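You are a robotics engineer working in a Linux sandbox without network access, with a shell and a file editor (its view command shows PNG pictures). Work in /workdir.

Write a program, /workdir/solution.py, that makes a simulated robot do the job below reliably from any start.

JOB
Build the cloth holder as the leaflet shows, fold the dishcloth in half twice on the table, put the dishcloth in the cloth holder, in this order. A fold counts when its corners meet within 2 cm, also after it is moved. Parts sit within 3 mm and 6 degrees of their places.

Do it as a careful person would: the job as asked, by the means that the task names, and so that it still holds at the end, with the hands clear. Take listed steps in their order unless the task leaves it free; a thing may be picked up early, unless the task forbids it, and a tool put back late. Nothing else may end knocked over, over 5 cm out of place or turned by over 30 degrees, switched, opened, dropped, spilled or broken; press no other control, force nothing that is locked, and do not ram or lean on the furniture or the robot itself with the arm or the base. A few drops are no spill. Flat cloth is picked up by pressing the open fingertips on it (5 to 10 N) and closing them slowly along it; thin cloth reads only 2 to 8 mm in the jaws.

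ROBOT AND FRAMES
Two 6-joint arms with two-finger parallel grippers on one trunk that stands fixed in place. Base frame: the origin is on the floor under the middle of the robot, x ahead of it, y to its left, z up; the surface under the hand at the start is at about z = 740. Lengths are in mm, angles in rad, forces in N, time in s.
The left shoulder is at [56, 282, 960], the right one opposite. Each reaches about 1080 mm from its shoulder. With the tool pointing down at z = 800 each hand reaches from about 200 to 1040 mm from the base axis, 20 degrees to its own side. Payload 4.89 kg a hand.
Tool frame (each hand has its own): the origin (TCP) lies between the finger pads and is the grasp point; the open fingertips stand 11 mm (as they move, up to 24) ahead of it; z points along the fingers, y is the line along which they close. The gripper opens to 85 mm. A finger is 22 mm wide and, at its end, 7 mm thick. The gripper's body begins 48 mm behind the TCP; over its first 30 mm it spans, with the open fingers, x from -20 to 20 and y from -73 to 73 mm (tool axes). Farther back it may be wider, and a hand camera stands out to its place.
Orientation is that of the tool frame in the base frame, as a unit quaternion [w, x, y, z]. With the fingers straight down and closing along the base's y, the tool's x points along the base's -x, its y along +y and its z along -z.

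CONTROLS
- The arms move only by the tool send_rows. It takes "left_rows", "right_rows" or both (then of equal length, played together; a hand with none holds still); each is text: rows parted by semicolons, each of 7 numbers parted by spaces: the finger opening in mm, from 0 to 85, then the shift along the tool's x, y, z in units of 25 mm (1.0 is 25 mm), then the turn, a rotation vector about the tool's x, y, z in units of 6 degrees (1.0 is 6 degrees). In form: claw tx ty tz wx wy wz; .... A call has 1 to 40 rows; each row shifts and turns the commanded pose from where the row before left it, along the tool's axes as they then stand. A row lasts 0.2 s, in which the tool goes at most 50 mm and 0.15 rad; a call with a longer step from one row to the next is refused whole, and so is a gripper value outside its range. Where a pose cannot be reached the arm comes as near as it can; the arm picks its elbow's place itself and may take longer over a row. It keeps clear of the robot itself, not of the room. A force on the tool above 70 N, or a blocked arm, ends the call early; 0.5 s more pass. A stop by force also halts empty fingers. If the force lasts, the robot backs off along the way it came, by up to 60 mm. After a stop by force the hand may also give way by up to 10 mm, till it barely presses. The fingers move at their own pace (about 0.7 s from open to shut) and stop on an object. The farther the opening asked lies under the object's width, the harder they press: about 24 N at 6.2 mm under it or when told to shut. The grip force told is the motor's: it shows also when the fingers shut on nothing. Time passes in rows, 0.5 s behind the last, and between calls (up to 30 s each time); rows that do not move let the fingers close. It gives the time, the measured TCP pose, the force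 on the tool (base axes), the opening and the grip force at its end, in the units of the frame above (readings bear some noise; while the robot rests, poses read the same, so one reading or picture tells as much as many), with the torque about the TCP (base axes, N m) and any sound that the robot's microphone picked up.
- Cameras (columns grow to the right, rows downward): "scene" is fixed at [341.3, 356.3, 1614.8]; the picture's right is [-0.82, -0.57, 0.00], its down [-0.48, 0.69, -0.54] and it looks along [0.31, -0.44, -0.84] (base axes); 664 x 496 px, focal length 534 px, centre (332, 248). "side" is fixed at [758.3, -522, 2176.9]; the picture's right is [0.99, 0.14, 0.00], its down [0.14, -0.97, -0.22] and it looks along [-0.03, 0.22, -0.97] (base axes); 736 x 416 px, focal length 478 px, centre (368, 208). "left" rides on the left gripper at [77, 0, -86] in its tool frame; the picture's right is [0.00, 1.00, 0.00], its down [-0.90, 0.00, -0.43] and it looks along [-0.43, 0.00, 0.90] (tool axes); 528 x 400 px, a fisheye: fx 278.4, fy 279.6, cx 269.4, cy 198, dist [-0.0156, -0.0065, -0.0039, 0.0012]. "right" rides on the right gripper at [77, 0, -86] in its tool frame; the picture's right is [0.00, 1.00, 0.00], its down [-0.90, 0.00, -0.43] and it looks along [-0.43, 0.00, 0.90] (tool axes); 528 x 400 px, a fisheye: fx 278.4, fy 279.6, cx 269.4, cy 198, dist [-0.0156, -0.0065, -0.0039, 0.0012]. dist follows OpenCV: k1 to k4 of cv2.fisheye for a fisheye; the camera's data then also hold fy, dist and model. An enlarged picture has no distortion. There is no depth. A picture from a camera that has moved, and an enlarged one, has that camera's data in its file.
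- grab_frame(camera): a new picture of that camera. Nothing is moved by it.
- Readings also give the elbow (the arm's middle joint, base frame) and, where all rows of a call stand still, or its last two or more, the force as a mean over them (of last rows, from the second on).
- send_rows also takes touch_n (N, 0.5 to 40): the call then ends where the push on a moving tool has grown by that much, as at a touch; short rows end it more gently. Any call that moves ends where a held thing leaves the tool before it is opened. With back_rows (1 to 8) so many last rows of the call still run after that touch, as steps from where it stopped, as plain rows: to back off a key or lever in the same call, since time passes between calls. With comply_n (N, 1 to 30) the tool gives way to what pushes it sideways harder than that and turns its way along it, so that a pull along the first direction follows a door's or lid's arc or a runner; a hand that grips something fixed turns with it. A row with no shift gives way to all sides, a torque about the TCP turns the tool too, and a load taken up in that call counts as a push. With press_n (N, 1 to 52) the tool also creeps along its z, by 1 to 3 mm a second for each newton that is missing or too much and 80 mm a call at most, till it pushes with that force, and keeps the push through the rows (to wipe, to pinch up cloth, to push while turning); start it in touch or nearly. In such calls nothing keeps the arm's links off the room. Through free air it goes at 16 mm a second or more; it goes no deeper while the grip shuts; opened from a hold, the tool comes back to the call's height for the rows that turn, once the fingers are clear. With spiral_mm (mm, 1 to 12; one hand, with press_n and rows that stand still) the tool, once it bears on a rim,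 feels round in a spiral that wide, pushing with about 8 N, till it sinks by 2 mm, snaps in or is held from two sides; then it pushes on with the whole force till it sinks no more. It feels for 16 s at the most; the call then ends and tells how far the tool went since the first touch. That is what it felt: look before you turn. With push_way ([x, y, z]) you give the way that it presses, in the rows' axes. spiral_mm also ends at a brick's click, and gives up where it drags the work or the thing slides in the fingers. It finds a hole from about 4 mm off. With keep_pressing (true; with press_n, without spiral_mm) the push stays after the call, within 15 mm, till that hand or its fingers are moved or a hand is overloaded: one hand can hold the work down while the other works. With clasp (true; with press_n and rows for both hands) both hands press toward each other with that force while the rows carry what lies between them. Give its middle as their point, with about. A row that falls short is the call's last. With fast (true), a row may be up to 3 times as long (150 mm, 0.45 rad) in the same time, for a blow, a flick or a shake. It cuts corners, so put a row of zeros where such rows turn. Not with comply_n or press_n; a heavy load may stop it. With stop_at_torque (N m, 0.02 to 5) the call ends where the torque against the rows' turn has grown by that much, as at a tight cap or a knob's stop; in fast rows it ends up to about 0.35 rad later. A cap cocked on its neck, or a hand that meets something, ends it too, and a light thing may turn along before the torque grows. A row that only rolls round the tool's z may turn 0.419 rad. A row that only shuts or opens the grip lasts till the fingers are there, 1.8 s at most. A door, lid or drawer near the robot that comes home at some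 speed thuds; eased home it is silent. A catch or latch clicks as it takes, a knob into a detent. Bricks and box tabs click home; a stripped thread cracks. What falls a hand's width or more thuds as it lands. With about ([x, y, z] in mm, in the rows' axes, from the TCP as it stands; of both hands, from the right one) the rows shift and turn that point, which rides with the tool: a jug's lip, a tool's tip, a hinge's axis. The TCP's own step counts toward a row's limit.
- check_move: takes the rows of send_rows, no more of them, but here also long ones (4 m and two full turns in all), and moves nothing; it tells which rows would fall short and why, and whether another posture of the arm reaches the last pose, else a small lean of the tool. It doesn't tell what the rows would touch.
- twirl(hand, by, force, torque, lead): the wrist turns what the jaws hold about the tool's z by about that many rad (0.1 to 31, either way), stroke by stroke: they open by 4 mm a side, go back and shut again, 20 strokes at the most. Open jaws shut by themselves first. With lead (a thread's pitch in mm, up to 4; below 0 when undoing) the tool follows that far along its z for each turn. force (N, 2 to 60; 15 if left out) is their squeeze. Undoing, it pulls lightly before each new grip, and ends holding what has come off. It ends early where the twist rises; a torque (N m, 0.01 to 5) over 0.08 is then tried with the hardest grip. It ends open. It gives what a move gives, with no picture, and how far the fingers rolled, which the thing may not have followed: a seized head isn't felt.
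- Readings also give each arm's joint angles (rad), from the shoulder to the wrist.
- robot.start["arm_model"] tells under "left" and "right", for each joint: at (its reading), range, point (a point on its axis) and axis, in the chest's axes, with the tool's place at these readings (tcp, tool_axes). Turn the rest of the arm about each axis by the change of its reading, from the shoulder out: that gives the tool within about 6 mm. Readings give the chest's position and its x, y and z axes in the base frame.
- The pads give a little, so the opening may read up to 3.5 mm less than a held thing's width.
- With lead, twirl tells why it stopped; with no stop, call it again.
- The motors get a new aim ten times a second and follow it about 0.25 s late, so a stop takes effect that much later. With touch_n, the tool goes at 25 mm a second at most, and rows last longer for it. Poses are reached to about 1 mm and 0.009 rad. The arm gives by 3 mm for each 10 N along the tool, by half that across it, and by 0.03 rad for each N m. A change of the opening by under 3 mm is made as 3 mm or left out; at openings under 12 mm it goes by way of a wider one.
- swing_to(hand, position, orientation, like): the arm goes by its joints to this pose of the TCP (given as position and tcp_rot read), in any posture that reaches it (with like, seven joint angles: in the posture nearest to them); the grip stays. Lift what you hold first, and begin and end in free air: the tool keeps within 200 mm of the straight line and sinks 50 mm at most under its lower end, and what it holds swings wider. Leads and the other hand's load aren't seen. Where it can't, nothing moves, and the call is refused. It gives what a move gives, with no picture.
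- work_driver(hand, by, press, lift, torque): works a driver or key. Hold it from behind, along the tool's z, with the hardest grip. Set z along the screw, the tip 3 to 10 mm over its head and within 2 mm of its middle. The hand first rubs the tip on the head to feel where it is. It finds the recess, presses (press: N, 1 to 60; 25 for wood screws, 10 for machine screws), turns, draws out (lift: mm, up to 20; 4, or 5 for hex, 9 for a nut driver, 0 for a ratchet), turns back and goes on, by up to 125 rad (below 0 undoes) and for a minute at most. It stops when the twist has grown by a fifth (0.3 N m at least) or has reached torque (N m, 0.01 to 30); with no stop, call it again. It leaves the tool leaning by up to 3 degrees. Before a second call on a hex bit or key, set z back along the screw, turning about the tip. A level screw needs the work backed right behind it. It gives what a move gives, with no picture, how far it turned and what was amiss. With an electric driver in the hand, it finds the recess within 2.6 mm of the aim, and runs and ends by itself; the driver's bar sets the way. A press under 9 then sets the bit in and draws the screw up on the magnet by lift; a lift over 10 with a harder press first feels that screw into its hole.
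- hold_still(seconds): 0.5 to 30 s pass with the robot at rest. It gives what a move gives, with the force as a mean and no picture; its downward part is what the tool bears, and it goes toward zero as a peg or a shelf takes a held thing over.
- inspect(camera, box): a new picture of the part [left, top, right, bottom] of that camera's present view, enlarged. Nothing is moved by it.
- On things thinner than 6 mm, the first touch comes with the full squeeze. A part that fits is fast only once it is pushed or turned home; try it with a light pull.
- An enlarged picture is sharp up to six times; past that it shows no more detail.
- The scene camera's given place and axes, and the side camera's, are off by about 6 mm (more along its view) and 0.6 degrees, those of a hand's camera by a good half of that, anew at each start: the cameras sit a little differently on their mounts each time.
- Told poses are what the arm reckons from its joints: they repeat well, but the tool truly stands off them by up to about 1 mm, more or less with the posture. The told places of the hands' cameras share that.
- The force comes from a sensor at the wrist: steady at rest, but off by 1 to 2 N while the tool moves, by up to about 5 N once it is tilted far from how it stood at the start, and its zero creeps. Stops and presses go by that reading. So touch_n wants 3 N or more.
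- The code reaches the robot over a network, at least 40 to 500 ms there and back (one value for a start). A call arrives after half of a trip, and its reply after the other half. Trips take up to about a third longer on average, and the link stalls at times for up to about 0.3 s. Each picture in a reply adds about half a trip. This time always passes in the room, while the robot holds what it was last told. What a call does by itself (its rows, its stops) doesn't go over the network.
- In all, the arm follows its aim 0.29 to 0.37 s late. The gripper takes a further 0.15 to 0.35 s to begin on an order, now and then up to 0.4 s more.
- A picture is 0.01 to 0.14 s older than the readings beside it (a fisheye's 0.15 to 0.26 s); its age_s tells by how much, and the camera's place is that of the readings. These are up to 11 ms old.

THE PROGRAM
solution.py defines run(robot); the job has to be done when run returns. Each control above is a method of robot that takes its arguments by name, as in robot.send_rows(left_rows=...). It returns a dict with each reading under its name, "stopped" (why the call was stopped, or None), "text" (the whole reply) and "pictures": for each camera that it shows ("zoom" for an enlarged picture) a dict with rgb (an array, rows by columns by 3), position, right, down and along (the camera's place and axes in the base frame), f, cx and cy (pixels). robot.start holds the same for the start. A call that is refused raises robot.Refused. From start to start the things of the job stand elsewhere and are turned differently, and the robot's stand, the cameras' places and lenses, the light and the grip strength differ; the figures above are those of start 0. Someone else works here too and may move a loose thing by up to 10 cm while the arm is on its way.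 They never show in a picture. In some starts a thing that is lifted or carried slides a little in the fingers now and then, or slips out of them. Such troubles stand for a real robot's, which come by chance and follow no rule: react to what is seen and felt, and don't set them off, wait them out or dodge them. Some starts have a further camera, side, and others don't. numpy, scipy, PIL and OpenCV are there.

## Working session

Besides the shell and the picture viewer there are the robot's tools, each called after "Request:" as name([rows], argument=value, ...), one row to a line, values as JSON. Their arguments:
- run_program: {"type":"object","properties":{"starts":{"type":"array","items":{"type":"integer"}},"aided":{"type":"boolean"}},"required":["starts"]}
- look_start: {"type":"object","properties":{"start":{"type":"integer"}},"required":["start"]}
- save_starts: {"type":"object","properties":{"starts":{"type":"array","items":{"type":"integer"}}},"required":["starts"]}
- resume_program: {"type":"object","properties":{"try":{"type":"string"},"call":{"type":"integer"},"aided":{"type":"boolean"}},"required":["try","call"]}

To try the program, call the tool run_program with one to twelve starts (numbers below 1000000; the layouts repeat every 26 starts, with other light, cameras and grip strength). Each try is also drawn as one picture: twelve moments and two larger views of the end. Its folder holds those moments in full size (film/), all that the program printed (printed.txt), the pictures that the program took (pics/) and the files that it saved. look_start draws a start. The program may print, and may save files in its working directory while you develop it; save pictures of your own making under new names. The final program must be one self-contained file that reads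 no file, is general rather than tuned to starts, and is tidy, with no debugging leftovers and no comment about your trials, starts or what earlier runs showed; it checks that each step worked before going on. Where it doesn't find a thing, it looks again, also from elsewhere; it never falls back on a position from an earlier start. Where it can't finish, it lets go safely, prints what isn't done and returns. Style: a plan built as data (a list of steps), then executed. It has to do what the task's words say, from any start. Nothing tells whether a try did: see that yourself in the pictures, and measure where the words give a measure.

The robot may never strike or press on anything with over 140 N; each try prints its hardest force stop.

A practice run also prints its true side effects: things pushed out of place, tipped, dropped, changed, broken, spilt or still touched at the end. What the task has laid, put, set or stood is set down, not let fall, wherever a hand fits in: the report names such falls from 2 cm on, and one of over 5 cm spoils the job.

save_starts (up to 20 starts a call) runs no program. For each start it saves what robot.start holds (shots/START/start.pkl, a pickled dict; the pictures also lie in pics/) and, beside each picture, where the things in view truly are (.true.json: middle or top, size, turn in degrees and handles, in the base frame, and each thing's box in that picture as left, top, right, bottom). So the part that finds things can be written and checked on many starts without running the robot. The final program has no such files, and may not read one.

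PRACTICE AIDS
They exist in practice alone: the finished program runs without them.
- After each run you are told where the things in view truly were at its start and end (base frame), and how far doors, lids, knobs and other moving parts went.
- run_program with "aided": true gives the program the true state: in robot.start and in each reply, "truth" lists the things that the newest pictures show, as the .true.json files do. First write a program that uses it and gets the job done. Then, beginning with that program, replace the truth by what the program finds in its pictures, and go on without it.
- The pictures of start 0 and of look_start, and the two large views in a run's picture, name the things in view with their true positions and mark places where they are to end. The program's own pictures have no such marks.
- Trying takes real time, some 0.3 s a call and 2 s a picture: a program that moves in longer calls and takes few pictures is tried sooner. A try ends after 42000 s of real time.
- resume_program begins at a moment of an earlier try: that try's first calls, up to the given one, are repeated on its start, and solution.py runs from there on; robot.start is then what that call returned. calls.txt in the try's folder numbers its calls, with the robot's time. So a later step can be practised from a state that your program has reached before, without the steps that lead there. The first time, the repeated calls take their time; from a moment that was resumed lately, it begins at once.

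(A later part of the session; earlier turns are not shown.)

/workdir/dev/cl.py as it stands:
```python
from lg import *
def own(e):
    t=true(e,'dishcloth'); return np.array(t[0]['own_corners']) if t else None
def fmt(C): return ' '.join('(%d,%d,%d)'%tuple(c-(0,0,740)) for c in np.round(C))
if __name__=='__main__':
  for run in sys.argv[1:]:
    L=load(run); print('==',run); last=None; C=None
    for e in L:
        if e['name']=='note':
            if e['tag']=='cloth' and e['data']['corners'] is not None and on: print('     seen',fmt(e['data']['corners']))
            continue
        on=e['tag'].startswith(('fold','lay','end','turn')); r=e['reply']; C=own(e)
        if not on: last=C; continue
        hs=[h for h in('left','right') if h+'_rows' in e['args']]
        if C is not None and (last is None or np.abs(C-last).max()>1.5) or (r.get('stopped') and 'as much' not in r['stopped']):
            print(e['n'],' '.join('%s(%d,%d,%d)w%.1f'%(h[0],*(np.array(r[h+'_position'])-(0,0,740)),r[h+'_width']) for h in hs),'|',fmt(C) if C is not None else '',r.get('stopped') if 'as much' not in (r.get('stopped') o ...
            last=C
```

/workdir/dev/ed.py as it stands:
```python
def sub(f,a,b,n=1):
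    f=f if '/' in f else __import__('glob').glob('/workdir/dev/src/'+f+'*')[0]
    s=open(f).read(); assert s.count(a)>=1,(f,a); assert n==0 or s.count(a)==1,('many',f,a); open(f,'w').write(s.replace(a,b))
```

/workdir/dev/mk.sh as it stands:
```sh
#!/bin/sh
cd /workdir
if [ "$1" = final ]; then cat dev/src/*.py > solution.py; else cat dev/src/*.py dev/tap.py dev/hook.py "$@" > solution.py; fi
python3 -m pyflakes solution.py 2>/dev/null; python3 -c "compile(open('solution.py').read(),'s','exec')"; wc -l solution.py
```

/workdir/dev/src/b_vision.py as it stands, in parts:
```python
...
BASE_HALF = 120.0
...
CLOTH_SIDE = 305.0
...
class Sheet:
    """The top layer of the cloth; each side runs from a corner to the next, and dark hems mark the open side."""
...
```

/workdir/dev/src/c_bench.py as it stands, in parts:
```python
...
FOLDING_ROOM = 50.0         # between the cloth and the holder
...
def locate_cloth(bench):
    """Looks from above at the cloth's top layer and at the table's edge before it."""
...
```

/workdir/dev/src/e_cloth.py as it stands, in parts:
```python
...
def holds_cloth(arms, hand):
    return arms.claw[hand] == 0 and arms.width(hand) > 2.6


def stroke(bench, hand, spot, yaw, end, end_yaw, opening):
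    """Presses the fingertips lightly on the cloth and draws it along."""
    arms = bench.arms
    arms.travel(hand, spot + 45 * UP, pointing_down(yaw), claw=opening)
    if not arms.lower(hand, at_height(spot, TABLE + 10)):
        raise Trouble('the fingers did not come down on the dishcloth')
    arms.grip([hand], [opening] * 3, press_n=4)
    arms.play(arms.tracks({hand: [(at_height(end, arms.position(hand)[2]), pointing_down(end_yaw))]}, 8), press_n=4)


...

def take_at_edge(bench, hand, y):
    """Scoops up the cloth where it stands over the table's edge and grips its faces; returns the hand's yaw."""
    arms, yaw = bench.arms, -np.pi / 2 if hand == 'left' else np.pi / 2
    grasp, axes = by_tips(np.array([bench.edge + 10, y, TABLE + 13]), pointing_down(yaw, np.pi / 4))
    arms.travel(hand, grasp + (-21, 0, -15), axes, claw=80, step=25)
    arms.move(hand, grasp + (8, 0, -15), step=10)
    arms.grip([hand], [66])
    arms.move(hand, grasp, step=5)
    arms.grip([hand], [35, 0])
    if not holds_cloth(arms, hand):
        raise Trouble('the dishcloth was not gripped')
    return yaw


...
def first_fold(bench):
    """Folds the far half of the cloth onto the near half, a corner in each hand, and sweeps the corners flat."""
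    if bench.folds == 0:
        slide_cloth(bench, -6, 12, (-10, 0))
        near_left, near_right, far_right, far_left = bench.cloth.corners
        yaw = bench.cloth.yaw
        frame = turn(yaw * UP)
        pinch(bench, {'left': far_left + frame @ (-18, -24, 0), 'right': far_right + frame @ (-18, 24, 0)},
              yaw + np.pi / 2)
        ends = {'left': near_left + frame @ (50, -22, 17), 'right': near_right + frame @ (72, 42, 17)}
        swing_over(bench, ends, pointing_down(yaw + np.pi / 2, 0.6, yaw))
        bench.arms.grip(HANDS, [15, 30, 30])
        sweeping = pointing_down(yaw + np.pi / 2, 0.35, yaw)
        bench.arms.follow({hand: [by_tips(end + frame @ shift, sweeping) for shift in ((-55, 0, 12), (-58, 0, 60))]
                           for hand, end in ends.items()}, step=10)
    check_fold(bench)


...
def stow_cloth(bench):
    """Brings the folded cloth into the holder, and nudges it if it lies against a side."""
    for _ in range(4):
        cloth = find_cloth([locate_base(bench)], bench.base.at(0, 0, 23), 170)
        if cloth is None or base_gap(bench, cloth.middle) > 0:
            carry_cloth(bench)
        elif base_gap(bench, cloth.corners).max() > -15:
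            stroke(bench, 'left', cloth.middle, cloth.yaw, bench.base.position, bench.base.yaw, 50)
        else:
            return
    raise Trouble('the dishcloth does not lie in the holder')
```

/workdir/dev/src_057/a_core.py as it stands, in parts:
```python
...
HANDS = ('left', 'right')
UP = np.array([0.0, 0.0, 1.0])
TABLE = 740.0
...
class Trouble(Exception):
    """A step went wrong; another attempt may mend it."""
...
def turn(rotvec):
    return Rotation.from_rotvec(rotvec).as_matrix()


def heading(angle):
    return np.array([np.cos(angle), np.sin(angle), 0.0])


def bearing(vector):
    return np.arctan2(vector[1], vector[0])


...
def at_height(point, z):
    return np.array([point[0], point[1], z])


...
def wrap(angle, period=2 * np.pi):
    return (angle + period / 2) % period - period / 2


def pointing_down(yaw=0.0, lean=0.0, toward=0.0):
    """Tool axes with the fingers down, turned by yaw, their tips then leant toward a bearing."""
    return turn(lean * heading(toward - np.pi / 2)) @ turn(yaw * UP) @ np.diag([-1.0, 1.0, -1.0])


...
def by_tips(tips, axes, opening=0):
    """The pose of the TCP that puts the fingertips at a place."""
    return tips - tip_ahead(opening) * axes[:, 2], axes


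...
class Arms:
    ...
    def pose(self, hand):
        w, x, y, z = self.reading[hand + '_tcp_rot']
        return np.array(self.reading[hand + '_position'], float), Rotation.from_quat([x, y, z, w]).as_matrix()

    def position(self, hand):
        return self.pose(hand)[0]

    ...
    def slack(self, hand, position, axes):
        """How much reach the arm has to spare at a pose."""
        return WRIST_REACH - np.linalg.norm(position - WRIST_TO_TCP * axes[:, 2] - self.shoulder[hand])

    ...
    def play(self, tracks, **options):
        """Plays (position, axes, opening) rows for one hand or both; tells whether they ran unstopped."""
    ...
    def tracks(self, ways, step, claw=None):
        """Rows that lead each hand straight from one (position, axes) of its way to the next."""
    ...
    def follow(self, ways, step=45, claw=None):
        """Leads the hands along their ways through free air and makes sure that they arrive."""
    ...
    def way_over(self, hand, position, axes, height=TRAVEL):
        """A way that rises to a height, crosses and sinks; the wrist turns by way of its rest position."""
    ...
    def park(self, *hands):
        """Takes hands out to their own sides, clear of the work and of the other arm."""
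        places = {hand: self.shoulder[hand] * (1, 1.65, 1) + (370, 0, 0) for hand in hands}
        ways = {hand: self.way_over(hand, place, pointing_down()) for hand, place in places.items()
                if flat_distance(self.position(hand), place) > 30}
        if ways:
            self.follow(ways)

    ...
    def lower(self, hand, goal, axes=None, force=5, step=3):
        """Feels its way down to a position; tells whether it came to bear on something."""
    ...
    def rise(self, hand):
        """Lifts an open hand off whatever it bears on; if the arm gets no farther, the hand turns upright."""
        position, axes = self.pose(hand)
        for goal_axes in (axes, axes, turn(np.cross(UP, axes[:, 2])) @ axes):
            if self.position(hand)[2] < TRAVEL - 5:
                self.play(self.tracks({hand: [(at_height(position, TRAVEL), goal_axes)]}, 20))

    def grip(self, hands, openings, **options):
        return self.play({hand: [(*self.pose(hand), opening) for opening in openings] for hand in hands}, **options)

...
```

```bash
cd /workdir/dev; ls ../runs/067_start1020/ ; ls ../runs/067_start1020/pics | sed -n 1,200p | tr '\n' ' '; cat tile.py; cat res.py; cat ed.py; cat hook.py; cat tap.py
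```

```text
calls.txt
film
film.png
log.pkl
pics
printed.txt
solution.py
000_left.json 000_left.png 000_right.json 000_right.png 000_scene.json 000_scene.png 000_side.json 000_side.png 002_left.json 002_left.png 003_right.json 003_right.png 006_left.json 006_left.png 007_right.json 007_right.png 009_zoom.json 009_zoom.png 025_zoom.json 025_zoom.png 035_zoom.json 035_zoom.png 044_zoom.json 044_zoom.png 051_zoom.json 051_zoom.png 055_zoom.json 055_zoom.png 058_zoom.json 058_zoom.png 060_zoom.json 060_zoom.png 063_zoom.json 063_zoom.png 067_zoom.json 067_zoom.png 069_zoom.json 069_zoom.png 072_zoom.json 072_zoom.png 077_zoom.json 077_zoom.png 080_zoom.json 080_zoom.png 084_zoom.json 084_zoom.png 091_zoom.json 091_zoom.png 099_zoom.json 099_zoom.png 101_zoom.json 101_zoom.png 104_zoom.json 104_zoom.png 111_zoom.json 111_zoom.png 120_zoom.json 120_zoom.png 125_zoom.json 125_zoom.png 133_zoom.json 133_zoom.png 136_zoom.json 136_zoom.png 138_zoom.json 138_zoom.png 145_zoom.json 145_zoom.png 153_zoom.json 153_zoom.png 157_zoom.json 157_zoom.png 160_zoom.json 160_zoom.png 166_zoom.json 166_zoom.png 174_zoom.json 174_zoom.png 178_zoom.json 178_zoom.png 180_zoom.json 180_zoom.png 182_zoom.json 182_zoom.png 184_zoom.json 184_zoom.png 196_zoom.json 196_zoom.png 198_zoom.json 198_zoom.png 200_zoom.json 200_zoom.png 205_zoom.json 205_zoom.png 210_zoom.json 210_zoom.png 212_zoom.json 212_zoom.png 214_zoom.json 214_zoom.png 217_zoom.json 217_zoom.png 228_zoom.json 228_zoom.png 230_zoom.json 230_zoom.png 232_zoom.json 232_zoom.png 237_zoom.json 237_zoom.png 243_zoom.json 243_zoom.png 245_zoom.json 245_zoom.png 251_zoom.json 251_zoom.png 253_zoom.json 253_zoom.png 255_zoom.json 255_zoom.png 257_zoom.json 257_zoom.png 268_zoom.json 268_zoom.png 270_zoom.json 270_zoom.png 272_zoom.json 272_zoom.png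 277_zoom.json 277_zoom.png 282_zoom.json 282_zoom.png 285_zoom.json 285_zoom.png 292_zoom.json 292_zoom.png 298_zoom.json 298_zoom.png 305_zoom.json 305_zoom.png 311_zoom.json 311_zoom.png 317_zoom.json 317_zoom.png 324_zoom.json 324_zoom.png 331_zoom.json 331_zoom.png 338_zoom.json 338_zoom.png 344_zoom.json 344_zoom.png 350_zoom.json 350_zoom.png 357_zoom.json 357_zoom.png 363_zoom.json 363_zoom.png 369_zoom.json 369_zoom.png 377_zoom.json 377_zoom.png 383_zoom.json 383_zoom.png 389_zoom.json 389_zoom.png 396_zoom.json 396_zoom.png 402_zoom.json 402_zoom.png 408_zoom.json 408_zoom.png 415_zoom.json 415_zoom.png 422_zoom.json 422_zoom.png 428_zoom.json 428_zoom.png 435_zoom.json 435_zoom.png 441_zoom.json 441_zoom.png 447_zoom.json 447_zoom.png 453_zoom.json 453_zoom.png 461_zoom.json 461_zoom.png 468_zoom.json 468_zoom.png 474_zoom.json 474_zoom.png 480_zoom.json 480_zoom.png 487_zoom.json 487_zoom.png 494_zoom.json 494_zoom.png 500_zoom.json 500_zoom.png import sys,cv2,numpy as np,os
def tile(files,out,cols=3,w=None):
    ims=[cv2.imread(f) if isinstance(f,str) else f for f in files]
    if w: ims=[cv2.resize(i,(w,int(i.shape[0]*w/i.shape[1])),interpolation=cv2.INTER_AREA) for i in ims]
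    H=max(i.shape[0] for i in ims);W=max(i.shape[1] for i in ims)
    rows=(len(ims)+cols-1)//cols
    o=np.zeros((rows*H,cols*W,3),np.uint8)
    for k,i in enumerate(ims):
        i=i.copy()
        if isinstance(files[k],str): cv2.putText(i,os.path.basename(files[k])[:-4],(3,14),0,.45,(0,255,255),1)
        o[k//cols*H:k//cols*H+i.shape[0],k%cols*W:k%cols*W+i.shape[1]]=i
    cv2.imwrite(out,o)
if __name__=='__main__':
    tile(sys.argv[4:],sys.argv[1],int(sys.argv[2]),int(sys.argv[3]))
import sys,subprocess; sys.path.insert(0,'/workdir/dev')
from lg import *
L=load(sys.argv[1]); step=sys.argv[2]
for i,e in enumerate(L):
    if e['name']=='note' and e['tag']=='state' and next(x for x in L[i:] if x['name']!='note')['tag'].startswith(step): break
else: raise SystemExit('no step')
s=L[0]['reply'] if L[0]['reply']['pictures'].get('left') else load(sorted(glob.glob('/workdir/runs/*_'+sys.argv[1].split('_')[1]))[0])[0]['reply']; s={k:v for k,v in s.items() if k not in('truth','text')}
open('/workdir/dev/shim.py','w').write(f'''
_S=_pk.loads({e['data']!r}); _START=_pk.loads({pickle.dumps(s)!r})
PLAN[:]=PLAN[[p[0].startswith({step!r}) for p in PLAN].index(True):]
_Bench=Bench
def Bench(robot):
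    for p in _START['pictures'].values(): p['rgb']=np.zeros((400,528,3))
    robot.start=_START; b=_Bench(robot); a=b.arms; a.reading=robot.hold_still(seconds=0.5)
    b.edge,b.board,b.filled,b.railed=_S['edge'],_S['board'],_S['filled'],_S['railed']
    b.base=base_part(*_S['base']); b.cloth=Sheet(_S['cloth'],0); b.cloth.open_side=_S.get('open',0); a.mount,a.white,a.claw=_S['mount'],_S['white'],_S['claw']
    b.home=base_goal(b)
    vars(b).update(_S['extra'])
    if _S.get('home'): b.home=base_part(*_S['home'])
    return b
''')
subprocess.run(['/workdir/dev/mk.sh','dev/shim.py',*sys.argv[3:]])
print('resume',os.path.basename(e['run']),'call',e['n'])
def sub(f,a,b,n=1):
    f=f if '/' in f else __import__('glob').glob('/workdir/dev/src/'+f+'*')[0]
    s=open(f).read(); assert s.count(a)>=1,(f,a); assert n==0 or s.count(a)==1,('many',f,a); open(f,'w').write(s.replace(a,b))

_run=run; _carry=carry_out; _fit=fit; _T=None
def carry_out(bench,name,*a):
    _T.tag=name
    r=bench.arms.robot; bench.arms.robot=None; fv=bench.arms.first_view
    try: _T.note('state',_pk.dumps(_plain(bench)))
    finally: bench.arms.robot=r
    return _carry(bench,name,*a)
def _plain(b):
    a=b.arms
    return dict(edge=b.edge,board=b.board,base=b.base and (b.base.position,b.base.yaw),home=b.home and (b.home.position,b.home.yaw),cloth=b.cloth and b.cloth.outline,open=b.cloth and b.cloth.open_side,mount=a.mount,white=a.white,claw=a.claw,filled=b.filled,railed=b.railed,camera=a.camera,shoulder=a.shoulder,
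        extra={k:v for k,v in vars(b).items() if k in('corners','stack','folds','hem_yaw')})
def fit(parts,views,*a,**k):
    before=[p.position.copy() for p in parts]
    _fit(parts,views,*a,**k)
    import sys
    for p,b in zip(parts,before): _T.note('fit',dict(by=sys._getframe(1).f_code.co_name,kind=p.edges.__name__,pos=p.position,axes=p.axes,sup=p.support,moved=p.position-b))
def run(robot):
    global _T
    _T=Tap(robot); _run(_T); _T.tag='end'; _T.hold_still(seconds=0.5); print('wall',round(_tm.time()-_T._t))
_find_cloth=find_cloth
def find_cloth(views,middle,half):
    s=_find_cloth(views,middle,half)
    _T.note('cloth',dict(corners=s and s.corners,open=s and s.open_side,middle=middle,mount=views[0].mount.copy(),folds=None))
    return s


# ---- dev-only logging
import pickle as _pk, time as _tm
np.set_printoptions(precision=1, suppress=True, linewidth=200)
class Tap:
    def __init__(s, robot):
        s._r=robot; s.start=robot.start; s.Refused=robot.Refused; s._f=open('log.pkl','wb'); s.n=0; s.truth=robot.start.get('truth'); s.tag=''; s._t=_tm.time()
        s._put('start',{},robot.start)
    def _put(s,name,k,o):
        d={a:b for a,b in o.items() if a!='pictures'}
        d['pictures']={c:{a:b for a,b in p.items() if a!='rgb'} for c,p in (o.get('pictures') or {}).items()}
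        _pk.dump(dict(n=s.n,name=name,args=k,reply=d,tag=s.tag,wall=_tm.time()-s._t),s._f); s._f.flush()
    def note(s,tag,data):
        _pk.dump(dict(n=s.n,name='note',tag=tag,data=data),s._f); s._f.flush()
    def true(s,name): return [t for t in (s.truth or []) if t['name']==name and 'centre' in t]
    def __getattr__(s,name):
        f=getattr(s._r,name)
        def g(**k):
            o=f(**k); s.n+=1; s._put(name,k,o)
            if o.get('truth'): s.truth=o['truth']
            return o
        return g
```

```bash
cd /workdir/dev; grep -n "class Sheet" -A95 src/b_vision.py
```

```text
368:class Sheet:
369-    """The top layer of the cloth; each side runs from a corner to the next, and dark hems mark the open side."""
370-
371-    ORDER = ((-1, 1), (-1, -1), (1, -1), (1, 1))      # near left, near right, far right, far left
372-
373-    def __init__(self, outline, open_side):
374-        self.outline, self.open_side = outline, open_side
375-        yaw = wrap(np.radians(cv2.minAreaRect(np.float32(outline[:, :2]))[2]), np.pi / 2)
376-        self.corners = np.array([self.corner(turn(yaw * UP) * (x, y, 1)) for x, y in self.ORDER])
377-        self.middle = self.corners.mean(axis=0)
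378-        self.yaw = bearing(self.corners[0] - self.corners[1]) - np.pi / 2
379-        self.sides = flat_distance(self.corners.T, np.roll(self.corners, -1, axis=0).T)
380-
381-    def corner(self, outward):
382-        """Where the outer sides of the hem meet, at the corner that lies along two outward axes."""
383-        local = self.outline @ outward
384-        rough = local[np.argmax(local[:, 0] + local[:, 1])]
385-        back = rough - local
386-        lines = []
387-        for axis in (0, 1):
388-            run, depth = back[:, 1 - axis], back[:, axis]
389-            use = (run > 5) & (run < 40) & (abs(depth) < 0.7 * run)
390-            lines.append(np.polyfit(run[use], depth[use] - HEM, 1) if use.sum() > 8 else (0, -HEM))
391-        meeting = np.linalg.solve([[1, -lines[0][0]], [-lines[1][0], 1]], [lines[0][1], lines[1][1]])
392-        return outward @ (rough - (*meeting, 0))
393-
394-
395-def find_cloth(views, middle, half):
396-    """The cloth's top layer at the level of a point, if all of it is in view."""
397-    top = Map(views, middle, half, 1)
398-    mask = cv2.morphologyEx(np.uint8(top.cloth), cv2.MORPH_OPEN, np.ones((5, 5)))
399-    outline = max(cv2.findContours(mask, cv2.RETR_EXTERNAL, cv2.CHAIN_APPROX_NONE)[0],
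400-                  key=cv2.contourArea, default=None)
401-    if outline is None or cv2.contourArea(outline) < 80 ** 2:
402-        return None
403-    columns, rows = outline[:, 0].T
404-    if not shrunk(top.seen, 2)[rows, columns].all():
405-        return None
406-    points = top.points[rows, columns]
407-    darkest = cv2.erode(cv2.GaussianBlur(top.rgb[..., 0], (0, 0), 1), np.ones((11, 11)))[rows, columns]
408-    inward = np.cross(UP, np.roll(points, -1, axis=0) - np.roll(points, 1, axis=0))
409-    return Sheet(points, bearing(darkest @ inward))
```

```bash
cd /workdir/dev; P=../runs/067_start1020/pics; python tile.py /workdir/view/a.png 4 400 $P/009_zoom.png $P/025_zoom.png $P/035_zoom.png $P/044_zoom.png $P/051_zoom.png $P/055_zoom.png $P/285_zoom.png $P/292_zoom.png $P/298_zoom.png $P/305_zoom.png $P/324_zoom.png $P/357_zoom.png
```

```text
(no output)
```

View /workdir/view/a.png

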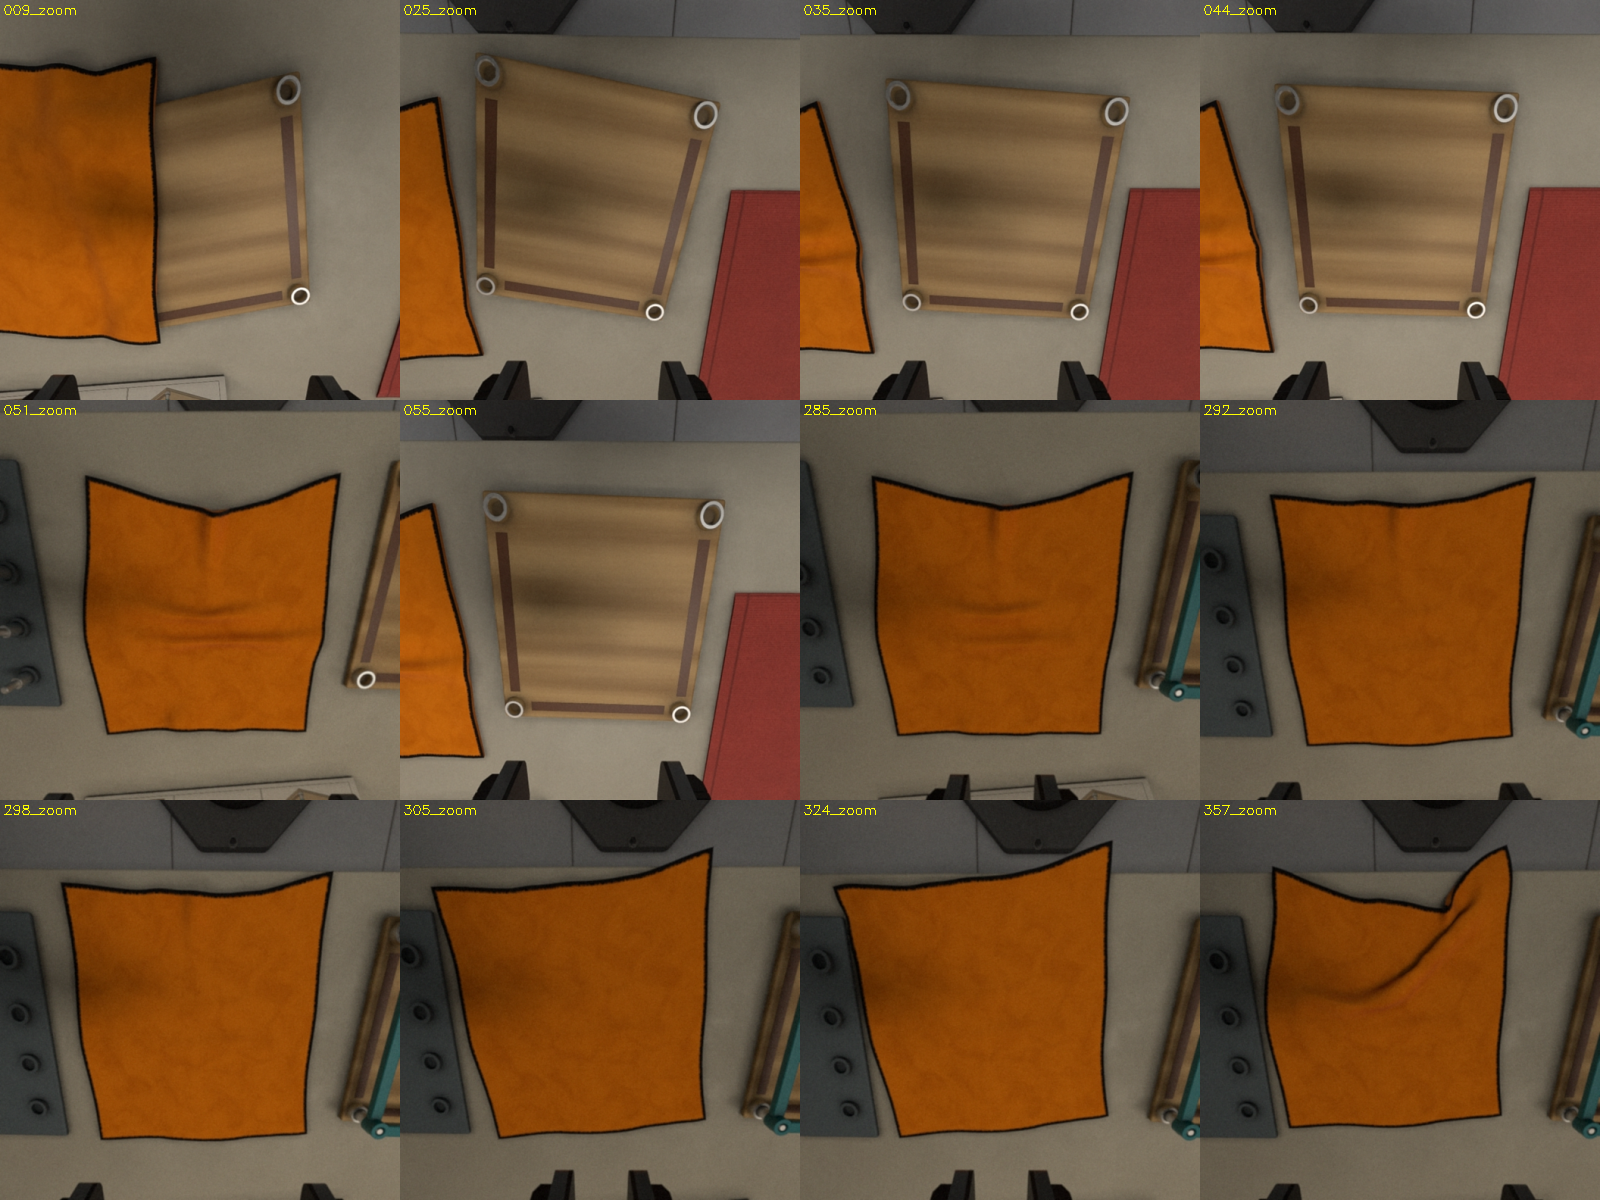

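```bash
cd /workdir/dev; rm -rf src_067; cp -r src src_067; grep -n "CLOTH_SIDE =\|CLOTH_LEVELS =\|CLOTH_TOP =\|^HEM" src/b_vision.py
cat > /tmp/p1.py <<'EOF'
import sys; sys.path.insert(0,'/workdir/dev')
from ed import sub
s=open('/workdir/dev/src/e_cloth.py').read()
a=s.index('def stroke('); b=s.index('def take_at_edge')
new='''def touch_cloth(bench, spots, yaw, opening):
    """Sets the open fingertips of each hand on its spot of the cloth; a hand leans where it could not reach."""
    arms, ways = bench.arms, {}
    arms.park(*[hand for hand in HANDS if hand not in spots])
    for hand, spot in spots.items():
        leans = sorted(np.arange(-0.5, 0.51, 0.05), key=abs)
        poses = [by_tips(spot + 25 * UP, pointing_down(yaw, lean, yaw), opening) for lean in leans]
        ways[hand] = arms.way_over(hand, *max(poses, key=lambda pose: min(arms.slack(hand, *pose), -18)))
    arms.follow(ways, claw=opening)
    if not all(arms.lower(hand, arms.position(hand) - 45 * UP) for hand in spots):
        raise Trouble('the fingers did not come down on the dishcloth')


def stroke(bench, spots, shifts, yaw, swing, opening):
    """Presses the fingertips lightly on the cloth and draws it along; the hands turn by the swing as they go."""
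    arms = bench.arms
    touch_cloth(bench, spots, yaw, opening)
    arms.grip(spots, [opening] * 3, press_n=4)
    ways = {hand: [(arms.position(hand) + at_height(shift, 0), turn(swing * UP) @ arms.pose(hand)[1])]
            for hand, shift in zip(spots, shifts)}
    arms.play(arms.tracks(ways, 8), press_n=4)
    for hand in spots:
        arms.rise(hand)


def cloth_lane(bench):
    """The y of the cloth's place beside the holder."""
    return bench.base.position[1] - BASE_HALF - FOLDING_ROOM - CLOTH_SIDE / (2, 2, 3)[bench.folds]


def spread_cloth(bench):
    """Draws the open cloth smooth and up to the table's edge; each hand takes the corner that lags on its side."""
    outward = np.array([(x, y, 0) for x, y in Sheet.ORDER])
    for _ in range(5):
        locate_cloth(bench)
        cloth, lane = bench.cloth, cloth_lane(bench)
        goal = (bench.edge + 4 + CLOTH_SIDE / 2, np.clip(cloth.middle[1], lane - 10, lane), cloth.middle[2])
        pulls = goal + outward * CLOTH_SIDE / 2 - cloth.corners
        if np.abs(pulls).max() < 14 and cloth.sides.min() > CLOTH_SIDE - 9:
            return
        taken = [max(side, key=lambda corner: pulls[corner] @ outward[corner]) for side in ((0, 3), (1, 2))]
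        spots = dict(zip(HANDS, cloth.corners[taken] - 24 * outward[taken]))
        stroke(bench, spots, pulls[taken] + 2 * outward[taken], np.pi / 2 + cloth.yaw, -cloth.yaw, 20)
    raise Trouble('the dishcloth does not come to lie smooth')


def slide_cloth(bench, least, most, aside=(-10, 30)):
    """Draws the folded cloth square beside the holder, until it stands so far over the table's edge."""
    for _ in range(7):
        locate_cloth(bench)
        cloth = bench.cloth
        near = cloth.corners[:2].mean(axis=0)
        goal = np.array([bench.edge - least - 4, np.clip(near[1], *np.add(aside, cloth_lane(bench))), near[2]])
        if least < bench.edge - near[0] < most and abs(goal[1] - near[1]) < 12 and abs(cloth.yaw) < 0.07:
            return
        inset, yaw = (150, np.pi / 2) if bench.folds == 1 else (70, 0)
        spot = near + inset * heading(cloth.yaw)
        stroke(bench, {'right': spot}, [goal + (inset, 0, 0) - spot], yaw + cloth.yaw, -cloth.yaw, 70)
        cloth.middle += goal - near
    raise Trouble('the dishcloth does not come to its place')


def turn_cloth(bench, open_side):
    """Turns the folded cloth on the table by quarter turns until its open side faces a bearing."""
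    for _ in range(4):
        cloth = bench.cloth
        quarters = np.round(wrap(open_side - cloth.open_side + cloth.yaw) / (np.pi / 2))
        if quarters == 0:
            return
        yaw, end_yaw = (cloth.yaw, np.pi / 2) if quarters > 0 else (cloth.yaw + np.pi / 2, 0)
        end = np.array([bench.edge + CLOTH_SIDE / 2 / bench.folds, cloth_lane(bench), cloth.middle[2]])
        stroke(bench, {'right': cloth.middle}, [end - cloth.middle], yaw, end_yaw - yaw, 80)
        cloth.middle = end
        locate_cloth(bench)
    raise Trouble('the dishcloth does not turn')


def pinch(bench, spots, yaw, opening=46):
    """Presses open fingertips on the cloth and closes them along it."""
    touch_cloth(bench, spots, yaw, opening)
    bench.arms.grip(spots, [opening] * 2 + list(np.linspace(opening, 0, 8)) + [0] * 2, press_n=7)
    if not all(holds_cloth(bench.arms, hand) for hand in spots):
        raise Trouble('the dishcloth was not pinched')


'''
open('/workdir/dev/src/e_cloth.py','w').write(s[:a]+new+s[b:])
sub('e_',"        slide_cloth(bench, -6, 12, (-10, 0))\n","        spread_cloth(bench)\n")
sub('e_',"            stroke(bench, 'left', cloth.middle, cloth.yaw, bench.base.position, bench.base.yaw, 50)","            stroke(bench, {'left': cloth.middle}, [bench.base.position - cloth.middle], cloth.yaw,\n                   bench.base.yaw - cloth.yaw, 50)")
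EOF
python /tmp/p1.py; python res.py 067_start1020 "fold the dishcloth"
```

```text
14:CLOTH_TOP = TABLE + 5
15:CLOTH_LEVELS = (CLOTH_TOP, TABLE + 14, TABLE + 25)      # of the top layer, by the number of folds
16:CLOTH_SIDE = 305.0
17:HEM = 5.0
1571 solution.py
resume 067_start1020 call 239
```

```bash
cd /workdir/dev; python - <<'EOF'
from ed import sub
sub('e_',"arms.lower(hand, arms.position(hand) - 45 * UP) for","arms.lower(hand, at_height(arms.position(hand), TABLE + 10)) for")
EOF
python res.py 067_start1020 "fold the dishcloth"
```

```text
1571 solution.py
resume 067_start1020 call 239
```

Request:
resume_program(try="067_start1020", call=239, aided=true)

```text
start 1020: the program ran to its end; ended at 858 s after 95 calls; force stops 0; side effects: none; picture: runs/068_start1020/film.png
truly, at the start (base frame, mm): cloth holder middle [657.0, 115.0, 754.0], turned -79.0 degrees; corner post middle [530.0, -304.0, 784.0], turned -91.0 degrees; corner post middle [590.0, -304.0, 784.0], turned -91.0 degrees; corner post middle [650.0, -305.0, 784.0], turned -91.0 degrees; corner post middle [710.0, -306.0, 784.0], turned -91.0 degrees; holder rail middle [559.0, -481.0, 757.0], turned 84.0 degrees; holder rail middle [618.0, -420.0, 757.0], turned -91.0 degrees; holder rail middle [619.0, -365.0, 757.0], turned -91.0 degrees; dishcloth middle [656.0, -80.0, 749.0], its own corners [[505.0, 72.0, 743.0], [497.0, -220.0, 745.0], [801.0, -231.0, 743.0], [803.0, 63.0, 770.0]], 100% lying open; table top [845.0, -90.0, 740.0], turned 90.0 degrees; cloth holder top [657.0, 115.0, 754.0], turned -79.0 degrees; rail board middle [619.0, -390.0, 750.0], turned -91.0 degrees
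truly, at the end (base frame, mm): cloth holder middle [610.0, 232.0, 754.0], turned -92.0 degrees; corner post middle [717.0, 334.0, 788.0], turned -91.0 degrees; corner post middle [509.0, 339.0, 788.0], turned -91.0 degrees; corner post middle [711.0, 126.0, 788.0], turned -90.0 degrees; corner post middle [504.0, 131.0, 788.0], turned -90.0 degrees; holder rail middle [714.0, 230.0, 815.0], turned -1.0 degrees; holder rail middle [608.0, 129.0, 801.0], turned -92.0 degrees; holder rail middle [613.0, 336.0, 801.0], turned -91.0 degrees; dishcloth middle [607.0, 224.0, 772.0], its own corners [[521.0, 188.0, 757.0], [529.0, 174.0, 772.0], [513.0, 181.0, 766.0], [517.0, 185.0, 761.0]], 25% lying open; table top [845.0, -90.0, 740.0], turned 90.0 degrees; cloth holder top [610.0, 232.0, 754.0], turned -92.0 degrees; red t-shirt middle [745.0, 616.0, 742.0], its own corners (two of the hem, then the upper outer ends) [[578.0, 385.0, 742.0], [911.0, 385.0, 742.0], [997.0, 731.0, 743.0], [493.0, 731.0, 743.0]], the middle of its top edge [745.0, 819.0, 742.0], 100% lying open; rail board middle [619.0, -390.0, 750.0], turned -91.0 degrees
wall 709
```

```bash
cd /workdir/dev; python cl.py 068_start1020; python fs.py 068; cat fs.py; cat nobuild.py
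```

```text
== 068_start1020
     seen (492,67,5) (497,-210,5) (804,-225,5) (800,74,5)
8 l(516,42,28)w20.0 r(522,-187,27)w19.7 | (495,66,3) (498,-208,3) (800,-223,3) (797,71,3) 
9 l(474,39,27)w19.7 r(474,-219,27)w19.7 | (454,63,3) (452,-241,3) (755,-245,3) (758,57,3) 
10 l(473,39,148)w19.7 | (453,59,3) (451,-242,3) (755,-245,3) (756,57,3) 
11 r(474,-221,149)w19.7 | (453,59,3) (453,-241,5) (755,-245,3) (756,57,3) 
     seen (451,59,5) (450,-244,5) (759,-247,5) (760,60,5)
18 l(742,35,27)w7.2 r(739,-222,27)w4.3 | (473,64,3) (470,-237,5) (741,-244,2) (745,54,4) 
19 l(487,36,36)w4.1 r(507,-203,38)w4.3 | (472,64,3) (469,-237,5) (523,-225,20) (502,55,18) 
20 l(487,36,36)w29.9 r(508,-203,38)w30.4 | (470,64,3) (469,-237,5) (530,-214,27) (478,56,31) 
21 l(435,37,105)w29.9 r(456,-202,103)w30.4 | (471,63,3) (469,-237,5) (472,-230,21) (471,58,14) 
     seen (469,59,14) (470,-231,14) (624,-251,14) (625,59,14)
28 r(597,-89,19)w80.3 | (739,1,3) (447,-30,5) (454,-32,21) (734,0,14) 
29 r(596,-89,147)w80.0 | (741,0,3) (446,-30,5) (453,-32,21) (736,-1,14) 
     seen (453,-29,14) (451,-184,14) (752,-153,14) (737,1,14)
     seen (452,-29,14) (451,-184,14) (752,-154,14) (738,2,14)
37 r(586,-99,22)w70.8 | (731,1,3) (429,-25,5) (436,-27,21) (726,1,14) 
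     seen (435,-24,14) (437,-179,14) (733,-153,14) (727,4,14)
46 l(438,-99,30)w4.3 | (731,1,3) (430,-29,9) (436,-27,21) (725,1,14) 
47 l(705,-74,47)w4.3 | (731,1,3) (714,-11,38) (727,-2,35) (725,1,13) 
48 l(705,-74,47)w15.1 | (731,1,3) (714,-4,34) (728,0,30) (725,2,12) 
49 l(728,-75,39)w64.7 | (731,2,3) (715,1,21) (730,6,13) (726,2,8) 
     seen (574,-14,25) (592,-158,25) (749,-146,25) (716,4,25)
54 r(658,-78,27)w80.3 | (731,2,3) (713,3,24) (730,6,13) (726,2,8) 
56 r(522,-40,26)w80.9 | (459,45,3) (453,26,24) (454,45,13) (457,40,8) 
57 r(522,-40,148)w80.0 | (458,45,3) (452,28,21) (453,45,13) (456,40,8) 
     seen (450,29,25) (449,-114,25) (591,-115,25) (606,36,25)
63 r(521,-38,27)w80.3 | (431,-102,3) (450,-109,21) (432,-108,13) (436,-104,8) 
     seen (451,44,25) (449,-112,25) (590,-117,25) (602,22,25)
     seen (451,45,25) (449,-112,25) (590,-117,25) (602,22,25)
76 r(495,-32,30)w70.5 | (412,-102,-10) (428,-110,18) (411,-108,3) (415,-104,-1) 
     seen (425,44,25) (426,-112,25) (567,-117,25) (575,26,25)
85 l(447,-74,14)w66.1 | (418,-101,-10) (427,-111,21) (410,-108,8) (414,-104,4) 
86 l(439,-74,29)w66.1 | (410,-101,9) (427,-110,25) (409,-108,19) (413,-104,13) 
87 l(439,-74,30)w9.3 | (429,-97,20) (439,-110,40) (419,-106,36) (424,-103,29) 
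88 l(651,205,220)w9.3 | (640,184,210) (651,170,231) (631,175,227) (636,178,220) 
89 l(542,207,46)w9.3 | (532,184,37) (541,172,57) (521,177,52) (526,180,45) 
90 l(556,207,60)w49.9 | (530,184,46) (539,173,64) (522,180,62) (527,182,55) 
91 l(506,208,91)w49.9 | (521,188,17) (529,174,32) (513,181,26) (517,185,21) 
     seen (549,309,37) (526,171,37) (669,146,37) (700,280,37)
068_start1020 f1 L(  0, -5) R(  3,  7) | f2 2nd(  5, -1) 3rd(  1, -6) top( 19, -7) | end ( -4, -3) ( -8, -7) (  8,-14) max 20 17
[  0.  -5.   3.   7.   5.  -1.   1.  -6.  19.  -7.  -4.  -3.  -8.  -7.   8. -14.]
[0. 0. 0. 0. 0. 0. 0. 0. 0. 0. 0. 0. 0. 0. 0. 0.]
from lg import *
from cl import own
import glob
A=[]
for run in sorted(sum((glob.glob('/workdir/runs/'+a+'_*') for a in sys.argv[1:]),[])):
    try: L=load(run)
    except Exception: continue
    R=[e for e in L if e['name']!='note']
    def first(tag):
        for e in R:
            if e['tag'].startswith(tag) and own(e) is not None: return own(e)
    a,b,c=first('turn its end'),first('lay it'),first('take the')
    if a is None or b is None or c is None: print(run[-13:],'incomplete'); continue
    row=np.hstack([(a[3]-a[0])[:2],(a[2]-a[1])[:2],(b[[3,2,1]]-b[0])[:,:2].ravel(),(c[[3,2,1]]-c[0])[:,:2].ravel()])
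    d=lambda C:max(np.hypot(*(p-q)[:2]) for p in C for q in C)
    A.append(row); print(run[-13:].ljust(13),'f1 L(%3d,%3d) R(%3d,%3d) | f2 2nd(%3d,%3d) 3rd(%3d,%3d) top(%3d,%3d) | end (%3d,%3d) (%3d,%3d) (%3d,%3d)'%tuple(row),'max %.0f %.0f'%(d(b),d(c)))
print(np.mean(A,0)); print(np.std(A,0))

PLAN[:]=[s for s in PLAN if s[1] not in (fit_post,fit_rail)]
```

```bash
cd /workdir/dev; python fs.py 067; for s in 1012 1013 1015; do python cl.py 067_start$s | tail -32 | cut -c1-130 | grep -v seen; done
```

```text
067_start1012 f1 L(  3,  2) R( -2, 13) | f2 2nd( -2,  2) 3rd( -6,  6) top(  5,  9) | end ( -8, -2) (-13,  1) ( -5,  1) max 11 13
067_start1013 f1 L(  0,  0) R( -4, 11) | f2 2nd(  0,  0) 3rd(  1, -4) top( 14,  0) | end ( -8, -3) ( -8, -7) (  4, -6) max 14 12
067_start1014 f1 L(  4,  0) R(  1, 10) | f2 2nd(  0,  3) 3rd( -1, -1) top( 11, -2) | end ( -5,  1) ( -8, -5) (  3, -9) max 12 13
067_start1015 f1 L(  5,  3) R(  0, 13) | f2 2nd( -3,  6) 3rd( -6,  5) top(  2, 10) | end ( -9,  3) (-13,  3) ( -6,  3) max 10 13
067_start1016 f1 L(  2,  0) R( -2, 12) | f2 2nd(  1,  2) 3rd( -3, -3) top(  9, -1) | end ( -1, -1) ( -8, -6) (  5, -7) max 12 13
067_start1017 f1 L(  2,  2) R( -3, 11) | f2 2nd( -2,  3) 3rd( -3,  0) top( 10,  3) | end ( -5, -1) ( -8, -4) (  5, -6) max 13 13
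067_start1018 f1 L(  2,  1) R( -4, 13) | f2 2nd( -2,  2) 3rd( -8,  4) top(  2, 10) | end ( -8,  1) (-14,  2) ( -4,  3) max 12 14
067_start1019 incomplete
067_start1020 incomplete
067_start1021 f1 L(  4,  1) R(  0, 13) | f2 2nd(  0,  5) 3rd(  2,  0) top( 13,  0) | end ( -9,  4) ( -8, -2) (  3, -5) max 14 15
067_start1022 f1 L(  4,  3) R( -4, 14) | f2 2nd( -3,  4) 3rd(-10,  6) top( -1, 15) | end ( -6,  1) (-16,  6) ( -6, 10) max 15 17
067_start1023 f1 L(  2,  3) R( -5, 14) | f2 2nd( -3,  2) 3rd( -7,  2) top(  3, 11) | end (-10,  0) (-16,  0) ( -6,  4) max 13 16
[  2.8   1.5  -2.3  12.4  -1.4   2.9  -4.1   1.5   6.8   5.5  -6.9   0.3 -11.2  -1.2  -0.7  -1.2]
[1.4 1.2 2.  1.3 1.4 1.6 3.8 3.5 5.  5.8 2.5 2.1 3.3 4.1 4.8 5.9]
254 l(789,-65,26)w7.2 r(788,-319,27)w6.5 | (518,-36,3) (520,-339,5) (791,-340,3) (791,-43,5) 
255 l(536,-59,37)w6.0 r(556,-299,38)w4.3 | (517,-36,3) (520,-339,5) (571,-320,20) (551,-38,19) 
256 l(536,-59,37)w30.0 r(556,-298,38)w30.5 | (517,-36,3) (520,-339,5) (586,-297,21) (528,-37,31) 
257 l(482,-59,103)w30.0 r(504,-298,104)w30.5 | (517,-36,3) (520,-339,5) (518,-326,20) (520,-34,14) 
264 r(646,-186,19)w79.7 | (784,-93,3) (492,-128,5) (505,-124,20) (787,-97,14) 
272 r(634,-197,23)w70.3 | (776,-88,3) (475,-127,5) (487,-122,20) (778,-91,14) 
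278 r(632,-196,23)w70.3 | (773,-88,3) (472,-126,5) (485,-121,20) (775,-92,14) 
285 r(486,-194,30)w4.8 | (773,-88,3) (475,-130,14) (486,-122,21) (775,-92,14) 
286 r(755,-171,47)w4.8 | (772,-88,3) (767,-109,38) (778,-99,29) (774,-91,13) 
287 r(755,-171,47)w14.9 | (772,-88,3) (768,-105,34) (779,-98,23) (774,-91,12) 
288 r(777,-170,40)w64.8 | (772,-88,3) (771,-101,23) (780,-95,11) (774,-90,9) 
294 r(571,-136,26)w80.9 | (495,-58,3) (505,-64,23) (502,-52,12) (497,-57,8) 
298 r(573,-136,28)w79.9 | (493,-58,3) (505,-62,22) (501,-52,12) (496,-57,9) 
300 r(571,-136,27)w80.4 | (492,-215,3) (498,-204,22) (487,-207,12) (491,-212,9) 
312 r(546,-131,30)w70.3 | (473,-215,-1) (478,-206,21) (467,-208,8) (471,-213,5) 
322 l(488,-171,30)w9.6 | (480,-206,7) (494,-204,44) (480,-208,38) (483,-212,28) 
323 l(697,109,219)w9.1 | (687,80,195) (704,78,234) (693,72,230) (695,69,219) 
324 l(587,104,48)w9.6 | (590,65,26) (593,73,62) (581,67,56) (585,63,45) 
325 l(601,106,60)w49.9 | (587,68,21) (585,68,50) (575,70,38) (580,66,32) 
326 l(551,104,92)w49.9 | (586,68,17) (581,69,34) (573,69,25) (578,66,21) 
273 l(584,1,37)w4.4 r(607,-237,39)w5.6 | (569,23,3) (571,-279,5) (625,-260,20) (599,20,19) 
274 l(585,1,37)w30.4 r(607,-237,40)w29.6 | (569,24,3) (571,-279,5) (637,-243,23) (577,21,32) 
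275 l(533,2,103)w30.4 r(555,-238,103)w29.6 | (569,24,3) (571,-279,5) (567,-268,18) (569,24,14) 
282 r(697,-129,20)w80.4 | (838,-41,3) (544,-68,5) (555,-62,18) (839,-41,14) 
283 r(721,-129,363)w80.0 | (840,-41,3) (544,-68,5) (554,-63,18) (840,-42,14) 
290 r(683,-138,23)w70.4 | (829,-38,3) (527,-68,5) (538,-62,18) (829,-38,14) 
297 r(538,-137,30)w4.8 | (829,-38,3) (529,-72,12) (539,-62,19) (829,-38,14) 
298 r(807,-114,47)w4.8 | (829,-38,3) (816,-51,38) (827,-40,31) (829,-38,13) 
299 r(807,-114,46)w14.8 | (829,-38,3) (819,-47,26) (830,-38,16) (829,-37,10) 
300 r(829,-115,39)w64.8 | (829,-38,3) (819,-43,21) (830,-36,14) (829,-37,9) 
304 r(757,-120,27)w80.4 | (829,-38,3) (817,-42,21) (830,-35,14) (830,-37,9) 
306 r(622,-78,27)w80.4 | (555,7,3) (556,-7,21) (552,7,14) (555,7,9) 
312 r(621,-77,27)w80.4 | (535,-146,3) (550,-145,21) (536,-151,14) (535,-147,9) 
313 r(661,-77,236)w80.0 | (535,-147,3) (549,-147,21) (536,-151,14) (535,-147,9) 
324 r(595,-73,30)w70.4 | (516,-147,-7) (528,-148,19) (516,-152,6) (514,-149,1) 
332 l(547,-111,15)w66.0 | (518,-147,-9) (528,-149,18) (515,-152,5) (514,-149,0) 
333 l(538,-112,29)w66.0 | (513,-148,4) (528,-149,22) (515,-153,14) (513,-149,10) 
334 l(538,-112,30)w10.0 | (530,-142,17) (543,-147,43) (525,-151,33) (524,-147,29) 
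335 l(749,168,218)w9.6 | (743,139,205) (756,136,232) (739,129,223) (738,133,219) 
336 l(640,164,47)w10.0 | (633,134,34) (646,131,61) (629,125,51) (627,129,47) 
337 l(653,165,59)w50.0 | (633,132,37) (639,127,57) (626,126,51) (625,129,46) 
338 l(604,163,91)w50.0 | (627,134,17) (631,128,34) (619,127,26) (619,131,22) 
256 r(542,-27,20)w70.8 | (502,125,3) (500,-177,5) (802,-181,3) (804,117,3) 
262 l(787,95,27)w6.9 r(786,-158,27)w6.3 | (518,125,3) (517,-177,5) (789,-180,3) (790,116,6) 
263 l(534,104,38)w6.0 r(556,-135,38)w5.7 | (515,125,3) (518,-176,5) (572,-157,20) (547,124,23) 
264 l(534,104,38)w30.0 r(555,-136,38)w29.7 | (515,125,3) (518,-176,5) (582,-140,23) (527,125,32) 
265 l(482,103,103)w30.0 r(504,-136,104)w29.7 | (515,125,3) (518,-176,5) (518,-163,20) (520,128,14) 
272 r(647,-27,19)w80.7 | (786,63,3) (492,34,5) (506,35,20) (790,57,14) 
273 r(669,-26,364)w80.4 | (788,62,3) (492,34,5) (505,35,20) (791,57,14) 
280 r(634,-37,23)w70.8 | (775,68,3) (474,36,5) (487,38,20) (778,63,14) 
288 l(487,-36,29)w4.5 | (775,68,3) (475,31,11) (488,37,20) (778,63,14) 
289 l(756,-14,48)w4.5 | (775,68,3) (763,45,50) (779,59,31) (778,63,13) 
290 l(756,-14,48)w15.3 | (775,68,3) (769,52,39) (780,60,24) (778,63,13) 
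291 l(779,-13,39)w65.7 | (775,68,3) (773,59,20) (781,65,13) (778,64,8) 
298 r(571,22,28)w80.7 | (651,-51,3) (641,-48,21) (647,-56,13) (646,-54,8) 
302 r(571,23,27)w80.7 | (651,-51,3) (643,-46,22) (647,-56,13) (646,-54,8) 
304 r(571,23,27)w80.7 | (504,-63,3) (506,-53,22) (497,-58,12) (500,-57,7) 
317 r(544,21,31)w70.8 | (474,-63,-1) (476,-54,18) (467,-58,8) (471,-58,3) 
327 l(487,-17,30)w8.7 | (485,-60,15) (493,-50,44) (487,-57,39) (485,-58,27) 
328 l(693,269,221)w8.4 | (697,227,207) (700,239,234) (694,231,230) (693,231,219) 
329 l(586,265,46)w8.7 | (590,224,26) (593,234,60) (586,227,54) (584,226,40) 
330 l(600,267,59)w50.4 | (588,226,23) (584,227,47) (576,227,38) (579,228,32) 
331 l(550,264,91)w50.4 | (587,225,17) (581,228,33) (574,228,26) (578,228,21) 
```

```bash
cd /workdir; dev/mk.sh dev/nobuild.py
```

```text
1560 solution.py
```

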